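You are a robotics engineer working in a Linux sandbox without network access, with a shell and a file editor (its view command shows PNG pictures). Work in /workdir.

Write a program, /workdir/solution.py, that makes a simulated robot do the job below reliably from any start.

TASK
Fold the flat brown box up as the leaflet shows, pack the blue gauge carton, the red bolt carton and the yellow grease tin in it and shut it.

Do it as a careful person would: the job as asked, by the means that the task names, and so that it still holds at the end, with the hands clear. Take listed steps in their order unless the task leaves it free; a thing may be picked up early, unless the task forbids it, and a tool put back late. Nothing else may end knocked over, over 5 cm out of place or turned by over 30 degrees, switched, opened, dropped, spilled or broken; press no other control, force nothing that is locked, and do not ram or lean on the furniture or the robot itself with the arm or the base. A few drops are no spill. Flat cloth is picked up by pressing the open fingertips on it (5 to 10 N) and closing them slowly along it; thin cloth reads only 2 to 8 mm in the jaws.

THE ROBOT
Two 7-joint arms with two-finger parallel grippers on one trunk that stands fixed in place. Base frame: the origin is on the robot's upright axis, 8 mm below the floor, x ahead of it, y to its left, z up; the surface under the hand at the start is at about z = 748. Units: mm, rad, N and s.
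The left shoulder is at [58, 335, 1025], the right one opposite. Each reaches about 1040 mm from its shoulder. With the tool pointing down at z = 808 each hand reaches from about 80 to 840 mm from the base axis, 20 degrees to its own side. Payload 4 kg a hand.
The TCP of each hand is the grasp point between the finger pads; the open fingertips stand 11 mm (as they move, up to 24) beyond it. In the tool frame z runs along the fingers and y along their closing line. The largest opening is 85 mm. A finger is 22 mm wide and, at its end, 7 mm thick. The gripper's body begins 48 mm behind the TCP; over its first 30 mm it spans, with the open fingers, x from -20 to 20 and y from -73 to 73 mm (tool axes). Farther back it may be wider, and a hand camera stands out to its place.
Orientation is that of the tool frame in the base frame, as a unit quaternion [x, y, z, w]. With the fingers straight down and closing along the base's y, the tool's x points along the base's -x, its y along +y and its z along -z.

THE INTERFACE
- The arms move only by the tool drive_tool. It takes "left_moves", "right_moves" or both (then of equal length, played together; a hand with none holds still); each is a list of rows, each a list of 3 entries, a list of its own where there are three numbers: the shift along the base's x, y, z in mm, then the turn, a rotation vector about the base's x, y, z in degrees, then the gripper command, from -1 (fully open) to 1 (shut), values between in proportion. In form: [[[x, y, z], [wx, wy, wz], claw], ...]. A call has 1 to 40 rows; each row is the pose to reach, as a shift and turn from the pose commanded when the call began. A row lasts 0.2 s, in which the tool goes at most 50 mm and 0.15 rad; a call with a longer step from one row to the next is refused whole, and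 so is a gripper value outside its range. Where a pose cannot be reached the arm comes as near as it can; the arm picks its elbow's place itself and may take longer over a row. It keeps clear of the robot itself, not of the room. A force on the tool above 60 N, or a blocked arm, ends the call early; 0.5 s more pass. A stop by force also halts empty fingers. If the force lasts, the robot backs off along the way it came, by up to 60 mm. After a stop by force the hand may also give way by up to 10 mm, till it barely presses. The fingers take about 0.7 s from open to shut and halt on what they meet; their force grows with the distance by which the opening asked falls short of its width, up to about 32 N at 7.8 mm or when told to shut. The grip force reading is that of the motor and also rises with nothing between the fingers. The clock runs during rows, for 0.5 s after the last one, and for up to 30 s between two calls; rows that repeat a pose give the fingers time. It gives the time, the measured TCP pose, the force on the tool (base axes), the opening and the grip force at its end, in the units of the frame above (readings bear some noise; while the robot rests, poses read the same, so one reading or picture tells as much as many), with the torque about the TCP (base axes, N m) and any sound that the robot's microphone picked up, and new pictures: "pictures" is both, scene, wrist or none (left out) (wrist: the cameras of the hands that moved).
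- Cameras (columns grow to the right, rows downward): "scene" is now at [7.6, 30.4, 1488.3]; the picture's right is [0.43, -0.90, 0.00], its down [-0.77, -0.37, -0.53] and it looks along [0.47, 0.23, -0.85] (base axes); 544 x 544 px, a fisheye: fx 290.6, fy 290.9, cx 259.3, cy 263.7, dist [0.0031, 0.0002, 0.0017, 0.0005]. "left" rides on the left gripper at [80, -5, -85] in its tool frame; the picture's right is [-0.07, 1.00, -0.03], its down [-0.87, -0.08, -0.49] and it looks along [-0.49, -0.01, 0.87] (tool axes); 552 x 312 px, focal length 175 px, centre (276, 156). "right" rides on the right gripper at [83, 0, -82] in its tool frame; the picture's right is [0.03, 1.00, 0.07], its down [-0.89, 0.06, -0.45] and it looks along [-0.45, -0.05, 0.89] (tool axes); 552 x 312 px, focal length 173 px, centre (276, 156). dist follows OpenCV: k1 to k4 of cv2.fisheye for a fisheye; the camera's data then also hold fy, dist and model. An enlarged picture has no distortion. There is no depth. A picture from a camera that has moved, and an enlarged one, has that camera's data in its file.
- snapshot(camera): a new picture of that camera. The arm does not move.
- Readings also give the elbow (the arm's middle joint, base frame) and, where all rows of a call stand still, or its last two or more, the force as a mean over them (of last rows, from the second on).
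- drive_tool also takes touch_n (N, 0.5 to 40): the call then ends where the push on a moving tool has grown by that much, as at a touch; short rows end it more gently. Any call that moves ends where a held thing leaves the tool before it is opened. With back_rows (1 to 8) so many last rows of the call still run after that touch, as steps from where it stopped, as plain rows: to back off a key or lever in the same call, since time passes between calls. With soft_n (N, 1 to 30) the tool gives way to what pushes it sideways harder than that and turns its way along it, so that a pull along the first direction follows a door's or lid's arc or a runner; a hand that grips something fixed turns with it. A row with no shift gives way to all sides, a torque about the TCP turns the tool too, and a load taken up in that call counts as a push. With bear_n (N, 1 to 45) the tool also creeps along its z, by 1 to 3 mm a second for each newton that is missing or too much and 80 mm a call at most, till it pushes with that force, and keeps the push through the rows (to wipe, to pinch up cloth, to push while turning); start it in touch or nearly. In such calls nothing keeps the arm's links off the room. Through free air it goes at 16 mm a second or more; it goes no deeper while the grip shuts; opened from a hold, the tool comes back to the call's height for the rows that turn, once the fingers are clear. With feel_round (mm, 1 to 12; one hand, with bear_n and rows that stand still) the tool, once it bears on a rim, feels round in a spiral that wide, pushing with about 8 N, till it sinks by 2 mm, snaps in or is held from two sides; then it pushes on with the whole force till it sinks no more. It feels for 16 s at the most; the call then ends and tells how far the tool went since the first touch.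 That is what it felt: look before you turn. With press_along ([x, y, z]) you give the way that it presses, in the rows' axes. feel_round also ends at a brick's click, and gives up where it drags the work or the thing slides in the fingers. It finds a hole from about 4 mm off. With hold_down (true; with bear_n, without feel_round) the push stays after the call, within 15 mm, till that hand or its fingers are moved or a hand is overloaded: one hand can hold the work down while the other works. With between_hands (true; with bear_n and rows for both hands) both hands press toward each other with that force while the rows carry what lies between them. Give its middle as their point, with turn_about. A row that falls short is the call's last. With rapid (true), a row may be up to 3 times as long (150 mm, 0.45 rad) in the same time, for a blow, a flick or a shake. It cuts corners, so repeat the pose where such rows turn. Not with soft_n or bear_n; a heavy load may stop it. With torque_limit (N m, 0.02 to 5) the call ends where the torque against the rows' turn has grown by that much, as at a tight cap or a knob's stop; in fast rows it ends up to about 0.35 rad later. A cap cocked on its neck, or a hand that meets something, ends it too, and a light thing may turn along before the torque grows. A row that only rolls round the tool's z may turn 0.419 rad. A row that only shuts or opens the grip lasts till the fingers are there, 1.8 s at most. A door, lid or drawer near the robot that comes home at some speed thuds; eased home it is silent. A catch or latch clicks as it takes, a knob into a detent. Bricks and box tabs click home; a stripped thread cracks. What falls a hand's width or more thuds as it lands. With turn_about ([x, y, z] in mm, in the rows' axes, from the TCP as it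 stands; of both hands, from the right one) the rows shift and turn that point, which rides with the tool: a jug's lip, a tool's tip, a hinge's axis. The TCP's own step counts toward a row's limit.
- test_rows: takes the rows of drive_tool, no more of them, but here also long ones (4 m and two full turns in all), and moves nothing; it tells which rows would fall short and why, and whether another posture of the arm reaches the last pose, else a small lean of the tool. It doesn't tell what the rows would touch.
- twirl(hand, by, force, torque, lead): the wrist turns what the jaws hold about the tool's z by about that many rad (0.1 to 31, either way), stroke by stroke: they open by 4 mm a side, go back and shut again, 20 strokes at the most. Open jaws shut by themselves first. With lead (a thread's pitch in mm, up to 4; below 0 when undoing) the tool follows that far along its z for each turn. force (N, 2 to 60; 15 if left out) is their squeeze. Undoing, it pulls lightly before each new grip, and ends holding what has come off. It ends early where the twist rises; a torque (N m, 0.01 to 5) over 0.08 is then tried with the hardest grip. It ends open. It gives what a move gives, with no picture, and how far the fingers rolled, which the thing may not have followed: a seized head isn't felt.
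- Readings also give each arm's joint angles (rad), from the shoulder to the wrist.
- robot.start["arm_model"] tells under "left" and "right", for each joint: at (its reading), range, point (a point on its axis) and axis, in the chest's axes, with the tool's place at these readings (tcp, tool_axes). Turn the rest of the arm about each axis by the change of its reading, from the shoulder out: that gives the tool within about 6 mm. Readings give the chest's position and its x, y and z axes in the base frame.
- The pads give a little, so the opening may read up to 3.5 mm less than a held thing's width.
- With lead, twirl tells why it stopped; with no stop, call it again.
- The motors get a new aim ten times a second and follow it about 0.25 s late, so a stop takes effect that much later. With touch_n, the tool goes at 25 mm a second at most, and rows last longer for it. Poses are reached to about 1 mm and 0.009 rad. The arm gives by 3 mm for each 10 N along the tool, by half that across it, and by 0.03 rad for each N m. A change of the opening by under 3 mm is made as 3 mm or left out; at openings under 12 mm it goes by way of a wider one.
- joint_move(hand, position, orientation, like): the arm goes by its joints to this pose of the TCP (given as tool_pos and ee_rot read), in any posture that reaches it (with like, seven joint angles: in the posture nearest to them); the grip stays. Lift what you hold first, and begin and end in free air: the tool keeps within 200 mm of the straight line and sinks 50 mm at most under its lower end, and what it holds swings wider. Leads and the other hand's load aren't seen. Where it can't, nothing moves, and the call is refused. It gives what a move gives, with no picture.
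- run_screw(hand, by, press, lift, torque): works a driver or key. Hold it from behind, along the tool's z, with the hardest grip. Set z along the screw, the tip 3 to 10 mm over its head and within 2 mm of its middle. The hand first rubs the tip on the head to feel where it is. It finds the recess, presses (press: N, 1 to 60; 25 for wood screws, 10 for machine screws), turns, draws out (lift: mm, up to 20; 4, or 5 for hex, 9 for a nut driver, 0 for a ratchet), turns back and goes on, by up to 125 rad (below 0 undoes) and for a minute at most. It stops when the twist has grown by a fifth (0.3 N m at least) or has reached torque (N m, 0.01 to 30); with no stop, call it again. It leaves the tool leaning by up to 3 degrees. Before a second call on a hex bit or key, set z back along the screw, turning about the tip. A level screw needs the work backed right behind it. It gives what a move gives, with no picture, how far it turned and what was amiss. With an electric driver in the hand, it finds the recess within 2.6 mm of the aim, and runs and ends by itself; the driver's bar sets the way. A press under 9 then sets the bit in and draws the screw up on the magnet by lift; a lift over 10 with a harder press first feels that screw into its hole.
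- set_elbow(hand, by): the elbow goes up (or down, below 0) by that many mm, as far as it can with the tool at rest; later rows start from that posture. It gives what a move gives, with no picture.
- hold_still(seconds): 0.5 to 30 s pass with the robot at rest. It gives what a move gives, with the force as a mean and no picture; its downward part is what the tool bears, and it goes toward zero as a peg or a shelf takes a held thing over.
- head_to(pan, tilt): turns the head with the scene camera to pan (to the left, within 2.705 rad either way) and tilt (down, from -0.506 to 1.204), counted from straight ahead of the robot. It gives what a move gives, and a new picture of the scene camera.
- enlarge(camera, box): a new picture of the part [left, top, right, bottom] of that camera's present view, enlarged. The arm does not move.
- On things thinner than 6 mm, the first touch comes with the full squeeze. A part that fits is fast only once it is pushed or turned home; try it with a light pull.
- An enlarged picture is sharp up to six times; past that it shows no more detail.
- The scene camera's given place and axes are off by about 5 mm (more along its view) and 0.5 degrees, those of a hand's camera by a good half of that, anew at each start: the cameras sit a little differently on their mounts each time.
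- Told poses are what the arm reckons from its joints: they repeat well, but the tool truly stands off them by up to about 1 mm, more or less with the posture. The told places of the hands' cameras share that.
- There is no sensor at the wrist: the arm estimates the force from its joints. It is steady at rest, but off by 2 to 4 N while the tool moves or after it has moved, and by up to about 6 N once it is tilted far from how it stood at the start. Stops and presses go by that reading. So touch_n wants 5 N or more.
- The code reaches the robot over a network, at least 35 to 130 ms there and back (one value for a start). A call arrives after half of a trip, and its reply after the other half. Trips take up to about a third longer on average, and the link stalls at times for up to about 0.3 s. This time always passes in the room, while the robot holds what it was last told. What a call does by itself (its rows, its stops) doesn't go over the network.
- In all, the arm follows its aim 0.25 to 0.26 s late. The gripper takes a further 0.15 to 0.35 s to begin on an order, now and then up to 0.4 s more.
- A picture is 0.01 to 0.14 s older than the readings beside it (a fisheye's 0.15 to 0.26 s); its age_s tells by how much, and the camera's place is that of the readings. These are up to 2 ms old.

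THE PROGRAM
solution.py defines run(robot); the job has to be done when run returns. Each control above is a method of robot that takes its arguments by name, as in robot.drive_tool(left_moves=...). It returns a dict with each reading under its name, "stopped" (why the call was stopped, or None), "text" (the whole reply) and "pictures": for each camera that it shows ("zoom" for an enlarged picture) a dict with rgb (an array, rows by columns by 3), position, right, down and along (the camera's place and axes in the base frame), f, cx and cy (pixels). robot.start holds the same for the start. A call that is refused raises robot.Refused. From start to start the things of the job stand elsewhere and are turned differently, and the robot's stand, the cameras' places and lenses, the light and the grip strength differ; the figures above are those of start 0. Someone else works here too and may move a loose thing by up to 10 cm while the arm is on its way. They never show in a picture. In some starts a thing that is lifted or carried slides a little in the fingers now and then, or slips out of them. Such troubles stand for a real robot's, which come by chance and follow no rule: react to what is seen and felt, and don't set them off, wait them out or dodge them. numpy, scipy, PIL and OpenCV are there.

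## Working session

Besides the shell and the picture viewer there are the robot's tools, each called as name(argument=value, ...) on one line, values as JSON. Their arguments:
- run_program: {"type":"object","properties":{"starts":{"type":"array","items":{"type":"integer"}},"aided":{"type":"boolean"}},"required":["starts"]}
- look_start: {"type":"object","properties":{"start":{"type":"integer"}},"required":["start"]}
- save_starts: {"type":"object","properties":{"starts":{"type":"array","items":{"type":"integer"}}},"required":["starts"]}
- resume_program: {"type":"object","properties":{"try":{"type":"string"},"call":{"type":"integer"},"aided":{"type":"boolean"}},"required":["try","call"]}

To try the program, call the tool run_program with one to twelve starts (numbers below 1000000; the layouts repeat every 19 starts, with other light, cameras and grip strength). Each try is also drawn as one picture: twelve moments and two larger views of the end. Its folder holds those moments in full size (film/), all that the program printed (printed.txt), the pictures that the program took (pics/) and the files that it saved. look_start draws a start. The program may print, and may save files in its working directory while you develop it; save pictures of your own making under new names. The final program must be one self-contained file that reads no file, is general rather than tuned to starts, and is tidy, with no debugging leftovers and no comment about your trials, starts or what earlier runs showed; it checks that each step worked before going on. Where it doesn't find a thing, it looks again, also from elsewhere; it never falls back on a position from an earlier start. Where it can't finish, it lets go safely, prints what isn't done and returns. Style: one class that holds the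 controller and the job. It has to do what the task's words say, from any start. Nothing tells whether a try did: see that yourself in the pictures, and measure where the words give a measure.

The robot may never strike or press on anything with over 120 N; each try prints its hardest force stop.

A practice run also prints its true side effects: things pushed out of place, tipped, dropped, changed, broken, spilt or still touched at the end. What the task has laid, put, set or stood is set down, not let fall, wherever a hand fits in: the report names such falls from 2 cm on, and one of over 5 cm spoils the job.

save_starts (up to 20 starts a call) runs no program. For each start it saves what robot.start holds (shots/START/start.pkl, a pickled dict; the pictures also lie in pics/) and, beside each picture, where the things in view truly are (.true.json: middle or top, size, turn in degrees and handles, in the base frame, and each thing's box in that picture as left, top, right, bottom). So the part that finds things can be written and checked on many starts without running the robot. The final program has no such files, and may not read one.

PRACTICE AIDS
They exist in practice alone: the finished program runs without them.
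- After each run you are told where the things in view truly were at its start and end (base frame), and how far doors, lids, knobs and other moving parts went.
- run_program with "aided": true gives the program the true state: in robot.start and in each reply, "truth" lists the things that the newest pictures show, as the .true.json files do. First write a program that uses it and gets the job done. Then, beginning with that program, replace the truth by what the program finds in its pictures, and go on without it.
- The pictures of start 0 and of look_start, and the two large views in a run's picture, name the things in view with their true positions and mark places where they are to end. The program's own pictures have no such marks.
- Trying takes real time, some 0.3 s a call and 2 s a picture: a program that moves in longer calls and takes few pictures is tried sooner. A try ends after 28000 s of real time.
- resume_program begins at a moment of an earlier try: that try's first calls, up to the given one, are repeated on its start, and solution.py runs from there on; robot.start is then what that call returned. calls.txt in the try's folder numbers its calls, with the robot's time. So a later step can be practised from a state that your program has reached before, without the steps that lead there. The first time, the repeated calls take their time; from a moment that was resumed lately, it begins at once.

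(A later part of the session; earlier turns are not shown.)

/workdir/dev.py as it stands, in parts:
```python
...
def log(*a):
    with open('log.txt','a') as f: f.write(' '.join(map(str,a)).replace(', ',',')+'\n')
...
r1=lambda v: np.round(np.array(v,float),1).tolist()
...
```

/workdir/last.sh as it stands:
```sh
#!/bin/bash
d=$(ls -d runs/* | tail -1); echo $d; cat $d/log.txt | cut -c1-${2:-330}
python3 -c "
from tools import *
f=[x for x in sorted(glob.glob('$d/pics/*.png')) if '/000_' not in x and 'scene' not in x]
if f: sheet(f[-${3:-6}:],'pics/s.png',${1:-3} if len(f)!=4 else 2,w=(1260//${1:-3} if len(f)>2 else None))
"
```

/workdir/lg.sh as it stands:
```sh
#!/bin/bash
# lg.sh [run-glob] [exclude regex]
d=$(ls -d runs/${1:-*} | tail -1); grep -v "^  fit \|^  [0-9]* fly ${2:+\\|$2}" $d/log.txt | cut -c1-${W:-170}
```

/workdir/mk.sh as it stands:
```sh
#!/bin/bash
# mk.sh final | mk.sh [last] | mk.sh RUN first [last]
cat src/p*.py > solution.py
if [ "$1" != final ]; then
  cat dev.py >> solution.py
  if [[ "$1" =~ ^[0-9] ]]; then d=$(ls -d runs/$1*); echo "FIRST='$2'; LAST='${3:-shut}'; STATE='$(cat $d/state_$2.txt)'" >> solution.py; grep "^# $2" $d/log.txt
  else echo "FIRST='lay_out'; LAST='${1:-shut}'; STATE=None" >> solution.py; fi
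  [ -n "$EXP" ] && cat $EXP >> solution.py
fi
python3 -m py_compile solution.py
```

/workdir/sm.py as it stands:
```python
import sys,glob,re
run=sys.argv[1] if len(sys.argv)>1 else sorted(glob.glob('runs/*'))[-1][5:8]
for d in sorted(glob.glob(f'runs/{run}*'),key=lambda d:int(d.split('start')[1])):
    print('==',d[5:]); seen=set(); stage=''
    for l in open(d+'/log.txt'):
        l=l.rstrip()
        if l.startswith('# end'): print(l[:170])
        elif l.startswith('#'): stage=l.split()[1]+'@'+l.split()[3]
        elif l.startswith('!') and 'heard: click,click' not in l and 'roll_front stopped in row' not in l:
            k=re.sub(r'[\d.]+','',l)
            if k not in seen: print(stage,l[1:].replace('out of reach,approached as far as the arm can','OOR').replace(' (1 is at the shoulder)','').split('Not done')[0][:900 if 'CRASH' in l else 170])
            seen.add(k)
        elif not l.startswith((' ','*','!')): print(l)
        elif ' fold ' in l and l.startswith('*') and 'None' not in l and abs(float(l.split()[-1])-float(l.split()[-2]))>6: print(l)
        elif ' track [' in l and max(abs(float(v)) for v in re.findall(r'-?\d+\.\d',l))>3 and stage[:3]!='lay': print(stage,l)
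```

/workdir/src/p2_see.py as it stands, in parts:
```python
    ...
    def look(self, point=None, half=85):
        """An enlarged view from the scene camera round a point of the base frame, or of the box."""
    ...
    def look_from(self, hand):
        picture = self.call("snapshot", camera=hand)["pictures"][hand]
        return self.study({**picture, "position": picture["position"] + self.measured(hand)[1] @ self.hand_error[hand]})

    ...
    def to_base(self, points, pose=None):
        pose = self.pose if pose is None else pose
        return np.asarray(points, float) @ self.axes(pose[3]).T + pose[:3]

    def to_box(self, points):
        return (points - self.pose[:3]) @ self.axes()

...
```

run_program(starts=[0,1,13,18], aided=true)

```text
start 0: the program ran to its end; ended at 729 s after 277 calls; force stops 0; side effects: none; picture: runs/046_start0/film.png
truly, at the start (base frame, mm): flat brown box middle [502.0, -74.0, 750.0], turned 54.0 degrees; blue gauge carton middle [757.0, -11.0, 759.0], turned 79.0 degrees; flat brown box inside top [501.0, -73.0, 751.0], turned 54.0 degrees; red bolt carton middle [714.0, 164.0, 757.0], turned -166.0 degrees; yellow grease tin middle [756.0, -99.0, 759.0], turned -109.0 degrees; flat brown box right lid wing middle [407.0, 114.0, 750.0], turned to 0.0 degrees (shut 90.0, open 0.0); flat brown box right back ear middle [488.0, 67.0, 750.0], turned to 0.0 degrees (shut 90.0, open 0.0); flat brown box left side middle [439.0, -159.0, 750.0], turned to 0.0 degrees (shut 90.0, open 0.0); flat brown box right side middle [564.0, 10.0, 750.0], turned to -0.0 degrees (shut 90.0, open 0.0); flat brown box lid middle [353.0, 36.0, 750.0], turned to -0.0 degrees (shut 90.0, open 0.0); flat brown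 box left back ear middle [363.0, -102.0, 750.0], turned to 0.0 degrees (shut 90.0, open 0.0); flat brown box left front ear middle [518.0, -216.0, 750.0], turned to -0.0 degrees (shut 90.0, open 0.0); flat brown box back wall middle [425.0, -18.0, 750.0], turned to -0.0 degrees (shut 90.0, open 0.0); flat brown box lid flap middle [284.0, 87.0, 750.0], turned to -0.0 degrees (shut 90.0, open 0.0); yellow towel middle [435.0, 496.0, 773.0], its own corners [[457.0, 509.0, 751.0], [495.0, 569.0, 765.0], [479.0, 565.0, 807.0], [421.0, 341.0, 757.0]], 23% lying open; flat brown box front wall middle [579.0, -131.0, 750.0], turned to -0.0 degrees (shut 90.0, open 0.0)
truly, at the end (base frame, mm): flat brown box middle [495.0, -55.0, 750.0], turned -2.0 degrees; blue gauge carton middle [461.0, -39.0, 762.0], turned -90.0 degrees; flat brown box inside top [495.0, -53.0, 751.0], turned -2.0 degrees; red bolt carton middle [528.0, -28.0, 760.0], turned 179.0 degrees; yellow grease tin middle [755.0, -98.0, 759.0], turned -109.0 degrees; flat brown box right side middle [577.0, -57.0, 774.0], turned to 88.9 degrees (shut 90.0, open 0.0); leaflet middle [931.0, -19.0, 881.0], turned -77.0 degrees; flat brown box right back ear middle [553.0, 15.0, 774.0], turned to 83.3 degrees (shut 90.0, open 0.0); yellow towel middle [435.0, 496.0, 773.0], its own corners [[457.0, 509.0, 751.0], [495.0, 569.0, 765.0], [479.0, 565.0, 807.0], [421.0, 341.0, 757.0]], 23% lying open; flat brown box wall top middle [493.0, -123.0, 797.0], turned to 83.8 degrees (shut 90.0, open 0.0); red tray middle [701.0, -340.0, 763.0], turned -72.0 degrees; flat brown box lid flap middle [501.0, 160.0, 879.0], turned to 44.7 degrees (shut 90.0, open 0.0); flat brown box inner wall middle [493.0, -120.0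, 774.0], turned to 95.3 degrees (shut 90.0, open 0.0); flat brown box right lid wing middle [575.0, 96.0, 833.0], turned to 94.3 degrees (shut 90.0, open 0.0); flat brown box front wall middle [493.0, -127.0, 774.0], turned to 89.4 degrees (shut 90.0, open 0.0); flat brown box back wall middle [497.0, 37.0, 763.0], turned to 32.4 degrees (shut 90.0, open 0.0)
truly, parts that move: flat brown box right lid wing turns from 90 (shut) to 0 (open) degrees: 0 at the start, 0 to 157.4 on the way, 94.3 at the end; flat brown box right back ear turns from 90 (shut) to 0 (open) degrees: 0 at the start, -6.3 to 139.3 on the way, 83.3 at the end; flat brown box left side turns from 90 (shut) to 0 (open) degrees: 0 at the start, 0 to 138.6 on the way, 88.9 at the end; flat brown box right side turns from 90 (shut) to 0 (open) degrees: -0 at the start, -0 to 137.5 on the way, 88.9 at the end; flat brown box lid turns from 90 (shut) to 0 (open) degrees: -0 at the start, -0.3 to 12.9 on the way, 7.2 at the end; flat brown box left back ear turns from 90 (shut) to 0 (open) degrees: 0 at the start, -8.6 to 141.8 on the way, 83.3 at the end; flat brown box left front ear turns from 90 (shut) to 0 (open) degrees: -0 at the start, -8.6 to 143.8 on the way, 89.6 at the end; flat brown box back wall turns from 90 (shut) to 0 (open) degrees: -0 at the start, -0.1 to 82 on the way, 32.4 at the end

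start 1: the program ran to its end; ended at 411 s after 156 calls; force stops 0; side effects: kit box is still touched; picture: runs/046_start1/film.png
truly, at the start (base frame, mm): flat brown box middle [441.0, 189.0, 748.0], turned -19.0 degrees; blue gauge carton middle [592.0, -16.0, 757.0], turned -127.0 degrees; flat brown box inside top [442.0, 191.0, 750.0], turned -19.0 degrees; red bolt carton middle [546.0, -117.0, 756.0], turned 85.0 degrees; yellow grease tin middle [660.0, 103.0, 757.0], turned -50.0 degrees; red tray middle [534.0, -251.0, 762.0], turned -81.0 degrees; steel knurled nut middle [552.0, -385.0, 885.0], turned -18.0 degrees; lantern handle middle [593.0, -398.0, 894.0], turned -18.0 degrees; flat brown box right front ear middle [509.0, 63.0, 748.0], turned to -0.0 degrees (shut 90.0, open 0.0); flat brown box back wall middle [472.0, 279.0, 748.0], turned to -0.0 degrees (shut 90.0, open 0.0); flat brown box lid middle [500.0, 364.0, 748.0], turned to 0.0 degrees (shut 90.0, open 0.0); flat brown box left back ear middle [372.0, 312.0, 748.0], turned to 0.0 degrees (shut 90.0, open 0.0); lantern hood middle [593.0, -398.0, 848.0], turned -18.0 degrees; flat brown box inner wall middle [393.0, 48.0, 748.0], turned to 0.0 degrees (shut 90.0, open 0.0); flat brown box left lid wing middle [412.0, 398.0, 748.0], turned to 0.0 degrees (shut 90.0, open 0.0); steel knurled nut middle [634.0, -411.0, 885.0], turned -18.0 degrees
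truly, at the end (base frame, mm): flat brown box middle [419.0, 73.0, 748.0], turned -5.0 degrees; blue gauge carton middle [592.0, -16.0, 757.0], turned -127.0 degrees; flat brown box inside top [419.0, 74.0, 750.0], turned -5.0 degrees; red bolt carton middle [546.0, -117.0, 756.0], turned 85.0 degrees; yellow grease tin middle [660.0, 103.0, 757.0], turned -50.0 degrees; flat brown box back wall middle [428.0, 168.0, 748.0], turned to 0.0 degrees (shut 90.0, open 0.0); flat brown box left back ear middle [368.0, 149.0, 774.0], turned to 83.1 degrees (shut 90.0, open 0.0); flat brown box right back ear middle [484.0, 139.0, 775.0], turned to 82.4 degrees (shut 90.0, open 0.0); flat brown box left side middle [336.0, 80.0, 772.0], turned to 83.7 degrees (shut 90.0, open 0.0); flat brown box right side middle [503.0, 65.0, 772.0], turned to 82.8 degrees (shut 90.0, open 0.0); flat brown box lid middle [436.0, 257.0, 748.0], turned to -0.0 degrees (shut 90.0, open 0.0); flat brown box left front ear middle [358.0, 6.0, 775.0], turned to 82.4 degrees (shut 90.0, open 0.0); flat brown box inner wall middle [412.0, -7.0, 801.0], turned to 68.5 degrees (shut 90.0, open 0.0); flat brown box right front ear middle [468.0, -4.0, 775.0], turned to 81.7 degrees (shut 90.0, open 0.0); flat brown box front wall middle [412.0, -13.0, 767.0], turned to 51.7 degrees (shut 90.0, open 0.0); flat brown box left lid wing middle [342.0, 269.0, 748.0], turned to 0.1 degrees (shut 90.0, open 0.0)
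truly, parts that move: flat brown box right front ear turns from 90 (shut) to 0 (open) degrees: -0 at the start, -8 to 138.8 on the way, 81.7 at the end; flat brown box back wall turns from 90 (shut) to 0 (open) degrees: -0 at the start, -0.6 to -0 on the way, 0 at the end; flat brown box lid turns from 90 (shut) to 0 (open) degrees: 0 at the start, 0 to 0.2 on the way, -0 at the end; flat brown box left back ear turns from 90 (shut) to 0 (open) degrees: 0 at the start, -11 to 143.1 on the way, 83.1 at the end; flat brown box inner wall turns from 90 (shut) to 0 (open) degrees: 0 at the start, 0 to 118.9 on the way, 68.5 at the end; flat brown box left lid wing turns from 90 (shut) to 0 (open) degrees: 0 at the start, 0 to 0.1 on the way, 0.1 at the end; flat brown box lid flap turns from 90 (shut) to 0 (open) degrees: 0 at the start, 0 to 0 on the way, -0 at the end; flat brown box left side turns from 90 (shut) to 0 (open) degrees: -0 at the start, -0 to 139.8 on the way, 83.7 at the end

start 13: the program ran to its end; ended at 706 s after 236 calls; force stops 0; side effects: kit box lid is still touched; picture: runs/046_start13/film.png
truly, at the start (base frame, mm): flat brown box middle [634.0, 48.0, 745.0], turned 2.0 degrees; blue gauge carton middle [805.0, 53.0, 753.0], turned 90.0 degrees; flat brown box inside top [634.0, 50.0, 746.0], turned 2.0 degrees; red bolt carton middle [684.0, -208.0, 753.0], turned -9.0 degrees; yellow grease tin middle [840.0, 213.0, 753.0], turned 11.0 degrees; flat brown box left lid wing middle [532.0, 232.0, 745.0], turned to 0.0 degrees (shut 90.0, open 0.0); flat brown box left back ear middle [525.0, 138.0, 745.0], turned to 0.0 degrees (shut 90.0, open 0.0); flat brown box lid middle [626.0, 233.0, 745.0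], turned to -0.0 degrees (shut 90.0, open 0.0); flat brown box back wall middle [630.0, 143.0, 745.0], turned to -0.0 degrees (shut 90.0, open 0.0); flat brown box left side middle [529.0, 44.0, 745.0], turned to -0.0 degrees (shut 90.0, open 0.0); flat brown box lid flap middle [623.0, 319.0, 745.0], turned to 0.0 degrees (shut 90.0, open 0.0); red tray middle [556.0, -294.0, 759.0], turned -54.0 degrees; flat brown box left front ear middle [533.0, -54.0, 745.0], turned to -0.0 degrees (shut 90.0, open 0.0); flat brown box right lid wing middle [721.0, 240.0, 745.0], turned to 0.0 degrees (shut 90.0, open 0.0); flat brown box inner wall middle [641.0, -100.0, 745.0], turned to 0.0 degrees (shut 90.0, open 0.0); flat brown box right back ear middle [735.0, 147.0, 745.0], turned to 0.0 degrees (shut 90.0, open 0.0)
truly, at the end (base frame, mm): flat brown box middle [549.0, 33.0, 789.0], turned -12.0 degrees; blue gauge carton middle [805.0, 53.0, 753.0], turned 90.0 degrees; flat brown box inside top [550.0, 35.0, 789.0], turned -12.0 degrees; red bolt carton middle [684.0, -208.0, 753.0], turned -9.0 degrees; yellow grease tin middle [840.0, 213.0, 753.0], turned 11.0 degrees; flat brown box back wall middle [566.0, 111.0, 745.0], turned to 38.3 degrees (shut 90.0, open 0.0); flat brown box lid middle [585.0, 199.0, 745.0], turned to 0.1 degrees (shut 90.0, open 0.0); flat brown box left back ear middle [510.0, 113.0, 764.0], turned to 84.2 degrees (shut 90.0, open 0.0); flat brown box right back ear middle [618.0, 90.0, 764.0], turned to 84.2 degrees (shut 90.0, open 0.0); flat brown box left lid wing middle [512.0, 217.0, 762.0], turned to 96.7 degrees (shut 90.0, open 0.0); flat brown box right lid wing middle [660.0, 185.0, 762.0], turned to 93.7 degrees (shut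 90.0, open 0.0); flat brown box lid flap middle [602.0, 276.0, 759.0], turned to 48.2 degrees (shut 90.0, open 0.0); flat brown box left side middle [472.0, 64.0, 808.0], turned to 88.7 degrees (shut 90.0, open 0.0); flat brown box right side middle [632.0, 30.0, 808.0], turned to 88.7 degrees (shut 90.0, open 0.0); flat brown box inner wall middle [542.0, -2.0, 849.0], turned to 98.0 degrees (shut 90.0, open 0.0); flat brown box wall top middle [544.0, 9.0, 869.0], turned to 81.0 degrees (shut 90.0, open 0.0)
truly, parts that move: flat brown box left lid wing turns from 90 (shut) to 0 (open) degrees: 0 at the start, 0 to 161 on the way, 96.7 at the end; flat brown box left back ear turns from 90 (shut) to 0 (open) degrees: 0 at the start, -10.3 to 143.2 on the way, 84.2 at the end; flat brown box lid turns from 90 (shut) to 0 (open) degrees: -0 at the start, -0.3 to 2 on the way, 0.1 at the end; flat brown box back wall turns from 90 (shut) to 0 (open) degrees: -0 at the start, -0 to 90.5 on the way, 38.3 at the end; flat brown box left side turns from 90 (shut) to 0 (open) degrees: -0 at the start, -0 to 139.4 on the way, 88.7 at the end; flat brown box lid flap turns from 90 (shut) to 0 (open) degrees: 0 at the start, -3.7 to 98.7 on the way, 48.2 at the end; flat brown box left front ear turns from 90 (shut) to 0 (open) degrees: -0 at the start, -10.3 to 144.7 on the way, 89.6 at the end; flat brown box right lid wing turns from 90 (shut) to 0 (open) degrees: 0 at the start, 0 to 156.5 on the way, 93.7 at the end

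start 18: the program ran to its end; ended at 390 s after 145 calls; force stops 0; side effects: kit box is still touched; picture: runs/046_start18/film.png
truly, at the start (base frame, mm): flat brown box middle [449.0, 53.0, 750.0], turned 168.0 degrees; blue gauge carton middle [708.0, -129.0, 758.0], turned -98.0 degrees; flat brown box inside top [448.0, 52.0, 752.0], turned 168.0 degrees; red bolt carton middle [651.0, 134.0, 758.0], turned 115.0 degrees; yellow grease tin middle [701.0, 9.0, 759.0], turned 143.0 degrees; flat brown box left lid wing middle [503.0, -150.0, 750.0], turned to 0.0 degrees (shut 90.0, open 0.0); flat brown box left back ear middle [532.0, -61.0, 750.0], turned to 0.0 degrees (shut 90.0, open 0.0); flat brown box lid middle [411.0, -128.0, 750.0], turned to 0.0 degrees (shut 90.0, open 0.0); flat brown box back wall middle [429.0, -40.0, 750.0], turned to -0.0 degrees (shut 90.0, open 0.0); flat brown box lid flap middle [393.0, -212.0, 750.0], turned to 0.0 degrees (shut 90.0, open 0.0); flat brown box wall top middle [473.0, 173.0, 750.0], turned to -0.0 degrees (shut 90.0, open 0.0); flat brown box right front ear middle [366.0, 170.0, 750.0], turned to -0.0 degrees (shut 90.0, open 0.0); flat brown box inner wall middle [479.0, 199.0, 750.0], turned to 0.0 degrees (shut 90.0, open 0.0); flat brown box front wall middle [468.0, 147.0, 750.0], turned to -0.0 degrees (shut 90.0, open 0.0); flat brown box left side middle [551.0, 32.0, 750.0], turned to -0.0 degrees (shut 90.0, open 0.0); flat brown box right side middle [346.0, 75.0, 750.0], turned to -0.0 degrees (shut 90.0, open 0.0)
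truly, at the end (base frame, mm): flat brown box middle [477.0, 12.0, 750.0], turned 179.0 degrees; blue gauge carton middle [708.0, -129.0, 758.0], turned -98.0 degrees; flat brown box inside top [477.0, 10.0, 752.0], turned 179.0 degrees; red bolt carton middle [651.0, 134.0, 758.0], turned 115.0 degrees; yellow grease tin middle [701.0, 9.0, 759.0], turned 143.0 degrees; flat brown box back wall middle [476.0, -84.0, 750.0], turned to 0.0 degrees (shut 90.0, open 0.0); flat brown box right back ear middle [417.0, -60.0, 778.0], turned to 81.2 degrees (shut 90.0, open 0.0); flat brown box left back ear middle [537.0, -61.0, 778.0], turned to 81.0 degrees (shut 90.0, open 0.0); flat brown box right side middle [392.0, 12.0, 773.0], turned to 79.7 degrees (shut 90.0, open 0.0); flat brown box left side middle [563.0, 11.0, 773.0], turned to 79.6 degrees (shut 90.0, open 0.0); flat brown box lid middle [476.0, -174.0, 750.0], turned to -0.0 degrees (shut 90.0, open 0.0); flat brown box right front ear middle [421.0, 83.0, 778.0], turned to 83.7 degrees (shut 90.0, open 0.0); flat brown box left front ear middle [535.0, 84.0, 778.0], turned to 80.0 degrees (shut 90.0, open 0.0); flat brown box front wall middle [478.0, 97.0, 769.0], turned to 52.9 degrees (shut 90.0, open 0.0); flat brown box right lid wing middle [381.0, -176.0, 750.0], turned to 0.0 degrees (shut 90.0, open 0.0); flat brown box left lid wing middle [570.0, -178.0, 750.0], turned to 0.2 degrees (shut 90.0, open 0.0)
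truly, parts that move: flat brown box left lid wing turns from 90 (shut) to 0 (open) degrees: 0 at the start, 0 to 0.2 on the way, 0.2 at the end; flat brown box left back ear turns from 90 (shut) to 0 (open) degrees: 0 at the start, -6.1 to 139.9 on the way, 81 at the end; flat brown box lid turns from 90 (shut) to 0 (open) degrees: 0 at the start, -0.1 to 0.1 on the way, -0 at the end; flat brown box back wall turns from 90 (shut) to 0 (open) degrees: -0 at the start, -0.3 to 0.1 on the way, 0 at the end; flat brown box lid flap turns from 90 (shut) to 0 (open) degrees: 0 at the start, 0 to 0 on the way, 0 at the end; flat brown box wall top turns from 90 (shut) to 0 (open) degrees: -0 at the start, -0 to 28.9 on the way, 12.7 at the end; flat brown box right front ear turns from 90 (shut) to 0 (open) degrees: -0 at the start, -10.3 to 143.5 on the way, 83.7 at the end; flat brown box inner wall turns from 90 (shut) to 0 (open) degrees: 0 at the start, 0 to 76.9 on the way, 44.6 at the end
```

```bash
cd /workdir; python3 sm.py
```

```text
== 046_start0
pack@222  TXT 225 fly right hand OOR: row 27 (row 27: joint 4 at its end; short by 11.0 mm and 0.035 rad)
pack@222  TXT 276 fly stopped in row 3 (right hand): the held thing left the tool; the commanded pose is now the measured one
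pack@222  Gave up: row 1 steps farther than a row can; nothing moved. 
# end 276 728.8 Ls=89 LFe=90 LBe=83 F=89 T=84 I=95 B=32 Lw=94 Rw=94 Fl=45 box=[495,-55,750],-2,0 Rs=89 RFe=90 RBe=83 Lid=7
== 046_start1
fold_front@110  lock the front wall: not yet done
fold_front@110  Gave up: could not lock the front wall. 
# end 156 411.0 Ls=84 RFe=82 LBe=83 B=0 Lid=0 Lw=0 Rw=0 Fl=0 box=[419,73,748],-5,0 Rs=83 LFe=82 RBe=82 F=52 T=38 I=68
== 046_start13
fold_lid_parts@169  fold the near wing: not yet done
fold_lid_parts@169  Gave up: could not fold the near wing. 
# end 236 705.3 Ls=89 LFe=90 LBe=84 F=90 T=81 I=98 Lid=0 Lw=97 Fl=48 box=[549,33,789],-12,38 Rs=89 RFe=90 RBe=84 B=38 Rw=94
== 046_start18
* 69 fold far side 88 81.8
* 109 fold near front ear 92 83.7
fold_front@109  TXT 142 lock_front stopped in row 6 (left hand): the held thing left the tool; the commanded pose is now the measured one
fold_front@109  lock the front wall: the inner wall does not lie against the front wall
fold_front@109  lock the front wall: not yet done
fold_front@109  Gave up: could not lock the front wall. 
# end 145 390.4 Ls=80 RFe=84 LBe=81 F=53 T=13 I=45 B=0 Lid=0 Lw=0 Fl=0 box=[477,12,750],179,0 Rs=80 LFe=80 RBe=81 Rw=0
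```

```bash
cd /workdir && for s in 1 18; do ./lg.sh 046_start$s | sed -n '/^# fold_front/,$p' | sed 's/\[[-0-9,]*\] w/w/' | grep -v ' pry\|^[#*]' | cut -c1-130; echo; done; ./lg.sh 046_start13 '^ ' | sed -n '/^# fold_lid/,$p' | head -9
```

```text
  124 curl_front r [0.3,-151.4,9.9] F [0,-1,-1] w 39.7   
  125 curl_front r [1.1,-55.0,71.8] F [2,-2,2] w 39.7 F=44 T=57 I=38  
  126 curl_front r [0.4,-140.5,114.9] F [0,1,-2] w 39.7 F=19 T=27 I=18  
  128 roll_front r [0.7,-77.7,46.3] F [0,-1,1] w 50.4 Ls=78 Rs=77 LFe=89 RFe=89 F=81 T=45 I=27  
  129 roll_front r [0.4,-64.7,52.2] F [0,-2,-2] w 50.0 Rs=78 LFe=94 RFe=95 F=88 T=38 I=24  
  130 roll_front r [0.8,-54.9,54.0] F [0,-1,0] w 50.4 Ls=79 LFe=98 RFe=99 F=91  
  131 roll_front r [0.8,-54.7,48.9] F [-2,0,1] w 45.1 Ls=81 Rs=80 LFe=96 RFe=97 F=87 T=48 I=34  
  132 roll_front r [1.2,-52.0,44.9] F [0,1,6] w 42.4 Ls=82 Rs=82 LFe=99 RFe=100 F=90 I=45  
  133 roll_front r [1.2,-54.1,37.5] F [-1,3,5] w 39.7 Ls=85 Rs=85 LFe=94 RFe=94 F=89 T=60 I=52  
  134 roll_front r [1.6,-55.8,28.0] F [0,2,5] w 32.8 Ls=86 Rs=86 LFe=93 RFe=93 F=90 T=62 I=73  
  135 roll_front r [2.1,-61.6,20.2] F [-1,1,7] w 22.5 Ls=87 Rs=87 LFe=90 RFe=90 F=89 I=95  
  136 roll_front r [2.2,-65.7,16.0] F [0,0,5] w 13.2 Ls=88 Rs=88 F=90 T=64 I=109  
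  137 roll_front r [2.3,-67.6,15.3] F [2,3,4] w 9.2 T=66 I=114  
  138 roll_front r [2.3,-67.6,15.3] F [2,2,4] w 9.2   
  139 lock_front r [1.4,-68.0,14.2] F [3,1,1] w 9.2 T=61 I=119 box=[419,73,748],-5,0  
  140 lock_front r [1.3,-67.9,69.3] F [0,0,-1] w 0.0 Ls=84 Rs=83 LFe=82 RFe=82 F=52 T=36 I=68  
  142 lock_front r [0.9,-65.2,54.9] F [0,1,2] w 0.0 Ls=86 Rs=86 LFe=84 RFe=84 F=52 I=79 STOP 
  143 lock_front r [0.8,-63.3,50.9] F [-3,3,12] w 0.0 Ls=89 Rs=89 LFe=87 RFe=87 F=54 I=84  
  144 lock_front r [0.8,-63.0,50.4] F [-3,2,16] w 0.0   
  145 lock_front r [1.0,-62.3,49.5] F [-3,2,18] w 0.0 Ls=90 Rs=90 LFe=88 RFe=88 F=55 I=85  
  147 lock_front r [44.1,-67.9,55.9] F [0,-1,2] w 0.0 Rs=84 LFe=83 RFe=83 I=76 STOP 
  148 lock_front r [44.0,-65.4,52.0] F [0,-1,12] w 0.0 Ls=88 Rs=88 LFe=86 RFe=86 F=54 I=81  
  149 lock_front r [43.9,-64.7,50.6] F [-2,1,13] w 0.0 Ls=89 Rs=89 LFe=87 RFe=87 I=83  
  150 lock_front r [44.0,-64.2,49.8] F [-3,2,16] w 0.0 Ls=90 Rs=90 F=55 I=84  
  152 lock_front r [-44.4,-66.9,56.7] F [0,0,2] w 0.0 Rs=84 LFe=83 RFe=83 F=53 I=75 STOP 
  153 lock_front r [-44.6,-64.4,52.7] F [-3,2,11] w 0.0 Ls=87 Rs=87 LFe=85 RFe=85 F=54 I=80  
  154 lock_front r [-44.3,-63.5,50.9] F [-4,3,16] w 0.0 Ls=88 Rs=88 LFe=86 RFe=86 F=55 I=83  
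  155 lock_front r [-44.3,-63.1,50.4] F [-5,3,19] w 0.0 Ls=89 Rs=89 LFe=87 RFe=87  
! lock the front wall: not yet done
! Gave up: could not lock the front wall. Not done: roll and lock the front wall,raise the back wall,fold the lid's flap and wings

  123 curl_front l [-0.3,-150.0,9.3] F [1,-1,-1] w 40.3 box=[477,11,750],179,0  
  124 curl_front l [-0.6,-54.0,71.0] F [2,-4,2] w 40.9 Ls=78 LFe=87 RFe=87 F=79 T=14 I=19  
  125 curl_front l [-0.4,-139.1,114.4] F [2,-1,1] w 40.3 LFe=80 RFe=84 F=39 T=8 I=14  
  127 roll_front l [-0.9,-77.2,46.4] F [0,-4,1] w 50.7 Rs=77 LFe=106 RFe=106 F=94 T=14 I=17  
  128 roll_front l [-0.6,-64.9,51.9] F [3,-3,1] w 51.5 LFe=105 RFe=105 F=93  
  129 roll_front l [-0.5,-55.6,53.5] F [1,-4,1] w 51.5 Ls=77 LFe=106 RFe=106 F=94 T=16 I=21  
  130 roll_front l [-0.5,-53.2,50.5] F [2,-1,5] w 46.5 T=21 I=28  
  131 roll_front l [-0.4,-52.2,45.6] F [3,-1,8] w 44.5 LFe=105 RFe=105 F=93 T=29 I=31  
  132 roll_front l [0.1,-54.8,38.7] F [0,-4,9] w 40.0 LFe=106 RFe=107 F=94 T=28 I=27  
  133 roll_front l [0.4,-59.3,32.2] F [0,-7,14] w 34.7 Ls=78 Rs=78 LFe=96 RFe=96 F=92 T=20 I=59  
  134 roll_front l [0.8,-60.8,30.0] F [-2,-5,26] w 33.3 Ls=79 Rs=79 F=91 T=21 I=64  
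  135 roll_front l [0.9,-61.9,29.7] F [-2,-2,29] w 33.3 LFe=94 RFe=94 F=89 T=24 I=63  
  136 roll_front l [1.0,-62.6,29.7] F [-1,-1,29] w 33.3 LFe=93 RFe=92 F=88 T=26  
  137 roll_front l [1.1,-63.0,29.6] F [-1,-1,29] w 33.6 LFe=92 I=62  
  138 lock_front l [0.9,-64.2,29.7] F [-2,-1,27] w 33.6 LFe=89 RFe=89 F=87 T=28  
  139 lock_front l [1.5,-66.3,26.7] F [-5,-5,31] w 35.3 Ls=80 Rs=80 LFe=88 RFe=88 F=84 T=26 I=71  
  140 lock_front l [1.2,-67.7,26.2] F [-2,-4,19] w 35.3 F=83 T=23 I=75  
  141 lock_front l [1.4,-68.2,26.1] F [-6,-6,31] w 35.6 T=22 I=77  
! TXT 142 lock_front stopped in row 6 (left hand): the held thing left the tool; the commanded pose is now the measured one
  143 lock_front l [0.0,-68.1,70.2] F [2,-1,-1] w 35.6 LFe=86 RFe=86 F=74 T=13 I=46  
! lock the front wall: the inner wall does not lie against the front wall
  144 park l [0.1,-68.2,70.1] F [2,-1,0] w 50.7 LFe=80 RFe=84 F=54 I=45  
! lock the front wall: not yet done
! Gave up: could not lock the front wall. Not done: roll and lock the front wall,raise the back wall,fold the lid's flap and wings

# fold_lid_parts call 169 t 479.0
* 177 track at [532.5,13.3,741.9,-13.6]
* 195 fold far wing 93 None
* 196 track at [534.2,14.0,741.9,-13.0]
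* 215 fold near wing 69 None
! fold the near wing: not yet done
* 222 fold near wing 69 None
! fold the near wing: not yet done
* 229 fold near wing 69 None
```

```bash
cd /workdir && sed -n '/^# pack/,$p' runs/046_start0/log.txt | grep -v '^  fit' | sed 's/\[[-0-9,]*\] w/w/' | cut -c1-130
```

```text
# pack call 222 t 615.9
* 223 track [-1.6,1.5,-1.0] 1.6
* 224 blue [-2.7,0.5] [-1.1,-1.4] -0.1
* 224 red [-5.7,-2.3] [-3.5,-1.1] 1.9
* 224 yellow [-3.8,0.2] [-5.1,-6.9] 
* grip blue gauge carton ('right',[6.6,78.9,17.0,46.6])
! TXT 225 fly right hand out of reach,approached as far as the arm can: row 27 (row 27: joint 4 at its end (1 is at the shoulder);
  225 fly r [251.9,37.3,191.0] F [-1,1,0] w 84.8   [18,70,14,3,-29,97,56]
  226 fly r [259.7,44.5,49.2] F [-1,3,0] w 84.8   [20,72,12,26,-27,74,67]
* 227 blue [0.9,2.0] [-1.8,-1.3] 1.1
  228 pick_up r [263.9,46.4,33.6] F [-1,2,0] w 60.0   
  229 pick_up r [263.5,46.4,7.8] F [-1,0,2] w 60.0   
  230 jaws 49.74 50.0 0.1
  231 jaws 49.19 48.8 0.1
  232 jaws 48.64 48.8 0.1
  233 jaws 48.09 48.0 0.1
  234 jaws 47.54 48.0 0.3
  235 jaws 46.99 47.6 0.9
  236 jaws 46.44 47.6 2.3
  237 jaws 46.14 47.6 3.1
  238 fly r [-32.3,13.0,63.6] F [1,2,0] w 47.2   [74,59,62,81,-36,74,-101]
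  239 set_down r [-31.9,13.8,13.4] F [0,0,3] w 47.2   
  240 set_down r [-32.0,13.7,12.9] F [0,0,2] w 47.2  STOP 
  241 jaws 53.14 53.2 0.1
  242 set_down r [-32.4,13.7,68.6] F [2,2,-2] w 53.2   
  243 fly r [-91.7,-316.1,223.3] F [1,2,1] w 53.2   [38,10,53,109,-9,64,18]
* 245 track [-1.6,1.2,-1.0] 1.6
* 246 red [-5.2,-2.5] [-3.5,-0.8] -0.1
* 246 yellow [-3.7,0.3] [-5.3,-6.9] 
* grip red bolt carton ('left',[5.2,13.9,10.0,36.2])
  247 fly l [213.8,217.0,50.3] F [1,-3,0] w 85.2   [22,55,13,63,-8,53,-25]
* 248 red [1.5,-1.0] [-4.5,-1.4] 0.3
  249 pick_up l [220.7,217.7,34.1] F [-1,-1,0] w 49.2   
  250 pick_up l [220.8,217.3,7.8] F [-1,0,1] w 49.2   
  251 jaws 38.62 39.2 0.4
  252 jaws 38.07 38.0 0.1
  253 jaws 37.52 37.2 0.2
  254 jaws 36.97 37.2 0.2
  255 jaws 36.42 36.4 0.9
  256 jaws 35.87 36.9 2.7
  257 fly l [174.5,39.3,64.6] F [-1,0,-1] w 36.9   [36,57,12,53,-6,60,-27]
  258 fly l [174.8,40.3,62.5] F [-1,0,-1] w 36.9   [36,57,12,53,-6,60,-27]
  259 fly l [35.1,26.1,61.7] F [0,-1,1] w 36.9   [48,44,13,83,-4,45,-35]
  260 set_down l [35.6,26.4,11.2] F [-1,-1,0] w 36.9   
  261 set_down l [35.5,26.4,8.7] F [0,-1,5] w 36.9   
  262 jaws 42.87 43.2 0.0
  263 set_down l [34.8,26.0,61.2] F [-1,0,0] w 43.2   
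  264 fly l [-96.2,422.4,221.8] F [0,-1,0] w 43.2   [12,8,22,108,-3,63,10]
* 265 track [-1.8,1.2,-1.0] 1.6
* 266 yellow [-3.8,0.2] [-5.1,-6.9] 
* grip yellow grease tin ('right',[5.4,15.0,10.0,43.1])
  267 fly r [259.9,-43.7,51.6] F [0,1,-1] w 84.8   [18,63,0,45,1,61,-4]
  268 fly r [259.3,-43.3,49.1] F [0,1,0] w 84.8   [18,63,0,44,1,61,-4]
* 269 yellow [1.6,-0.2] [-3.6,-3.9] 
  270 pick_up r [263.7,-43.7,33.4] F [1,0,1] w 56.0   
  271 pick_up r [263.9,-43.4,6.3] F [-1,2,1] w 56.0   
  272 jaws 49.1 50.0 1.9
  273 jaws 48.8 50.0 1.0
  274 jaws 48.5 50.0 2.2
  275 jaws 48.2 50.0 30.4
! TXT 276 fly stopped in row 3 (right hand): the held thing left the tool; the commanded pose is now the measured one
  276 fly r [256.3,-43.0,62.4] F [0,1,-1] w 48.8  STOP [18,61,0,44,1,64,-7]
! Gave up: row 1 steps farther than a row can; nothing moved. Not done: pack the articles,shut the lid.
# end 276 728.8 Ls=89 LFe=90 LBe=83 F=89 T=84 I=95 B=32 Lw=94 Rw=94 Fl=45 box=[495,-55,750],-2,0 Rs=89 RFe=90 RBe=83 Lid=7
```

```bash
cd /workdir && cat > x.py <<'E'
def exp(s):
    s.look(s.to_base((0,-70,50)),38); s.look_from(s.lid_hand)
    log('!',[(k[15:],v.get('now'),r1(s.to_box(np.array(v['centre'])))) for k,v in s.T.items() if 'wall' in k])
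E
EXP=x.py ./mk.sh 046_start18 fold_front
```

```text
# fold_front call 109 t 307.8
```

resume_program(try="046_start18", call=129, aided=true)

```text
start 18: the program ran to its end; ended at 354 s after 2 calls; force stops 0; side effects: kit box is still touched; kit box inner is still touched; picture: runs/047_start18/film.png
truly, at the start (base frame, mm): flat brown box middle [449.0, 53.0, 750.0], turned 168.0 degrees; blue gauge carton middle [708.0, -129.0, 758.0], turned -98.0 degrees; flat brown box inside top [448.0, 52.0, 752.0], turned 168.0 degrees; red bolt carton middle [651.0, 134.0, 758.0], turned 115.0 degrees; yellow grease tin middle [701.0, 9.0, 759.0], turned 143.0 degrees; flat brown box left lid wing middle [503.0, -150.0, 750.0], turned to 0.0 degrees (shut 90.0, open 0.0); flat brown box left back ear middle [532.0, -61.0, 750.0], turned to 0.0 degrees (shut 90.0, open 0.0); flat brown box lid middle [411.0, -128.0, 750.0], turned to 0.0 degrees (shut 90.0, open 0.0); flat brown box back wall middle [429.0, -40.0, 750.0], turned to -0.0 degrees (shut 90.0, open 0.0); flat brown box lid flap middle [393.0, -212.0, 750.0], turned to 0.0 degrees (shut 90.0, open 0.0); flat brown box wall top middle [473.0, 173.0, 750.0], turned to -0.0 degrees (shut 90.0, open 0.0); flat brown box right front ear middle [366.0, 170.0, 750.0], turned to -0.0 degrees (shut 90.0, open 0.0); flat brown box inner wall middle [479.0, 199.0, 750.0], turned to 0.0 degrees (shut 90.0, open 0.0); flat brown box front wall middle [468.0, 147.0, 750.0], turned to -0.0 degrees (shut 90.0, open 0.0); flat brown box left side middle [551.0, 32.0, 750.0], turned to -0.0 degrees (shut 90.0, open 0.0); flat brown box right side middle [346.0, 75.0, 750.0], turned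 to -0.0 degrees (shut 90.0, open 0.0)
truly, at the end (base frame, mm): flat brown box middle [477.0, 11.0, 750.0], turned 179.0 degrees; blue gauge carton middle [708.0, -129.0, 758.0], turned -98.0 degrees; flat brown box inside top [477.0, 10.0, 752.0], turned 179.0 degrees; red bolt carton middle [651.0, 134.0, 758.0], turned 115.0 degrees; yellow grease tin middle [701.0, 9.0, 759.0], turned 143.0 degrees; flat brown box wall top middle [477.0, 79.0, 800.0], turned to 15.5 degrees (shut 90.0, open 0.0); flat brown box inner wall middle [477.0, 63.0, 821.0], turned to 20.7 degrees (shut 90.0, open 0.0); flat brown box back wall middle [476.0, -84.0, 750.0], turned to 0.1 degrees (shut 90.0, open 0.0); flat brown box front wall middle [477.0, 81.0, 774.0], turned to 93.6 degrees (shut 90.0, open 0.0); flat brown box right back ear middle [415.0, -60.0, 779.0], turned to 81.2 degrees (shut 90.0, open 0.0); flat brown box left back ear middle [537.0, -62.0, 779.0], turned to 81.0 degrees (shut 90.0, open 0.0); flat brown box right front ear middle [418.0, 72.0, 779.0], turned to 106.2 degrees (shut 90.0, open 0.0); flat brown box left front ear middle [537.0, 71.0, 779.0], turned to 106.5 degrees (shut 90.0, open 0.0); flat brown box right side middle [390.0, 12.0, 773.0], turned to 77.4 degrees (shut 90.0, open 0.0); flat brown box left side middle [563.0, 10.0, 773.0], turned to 77.4 degrees (shut 90.0, open 0.0); flat brown box lid middle [475.0, -174.0, 750.0], turned to -0.1 degrees (shut 90.0, open 0.0)
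truly, parts that move: flat brown box left lid wing turns from 90 (shut) to 0 (open) degrees: 0 at the start, 0 to 0.2 on the way, 0.2 at the end; flat brown box left back ear turns from 90 (shut) to 0 (open) degrees: 0 at the start, -6.1 to 139.9 on the way, 81 at the end; flat brown box lid turns from 90 (shut) to 0 (open) degrees: 0 at the start, -0.1 to 0.1 on the way, -0.1 at the end; flat brown box back wall turns from 90 (shut) to 0 (open) degrees: -0 at the start, -0.3 to 0.1 on the way, 0.1 at the end; flat brown box lid flap turns from 90 (shut) to 0 (open) degrees: 0 at the start, 0 to 0 on the way, 0 at the end; flat brown box wall top turns from 90 (shut) to 0 (open) degrees: -0 at the start, -0 to 21.3 on the way, 15.5 at the end; flat brown box right front ear turns from 90 (shut) to 0 (open) degrees: -0 at the start, -10.3 to 143.5 on the way, 106.2 at the end; flat brown box inner wall turns from 90 (shut) to 0 (open) degrees: 0 at the start, 0 to 32.9 on the way, 20.7 at the end
```

```bash
cd /workdir && ./last.sh 2 400 2
```

```text
runs/047_start18
! [('wall top',15.5,[3.5,-67.6,51.9]),('inner wall',20.7,[3.7,-51.6,72.9]),('back wall',0.1,[4.5,95.4,1.9]),('front wall',93.6,[3.5,-69.6,25.9])]
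# end 111 354.1 
```

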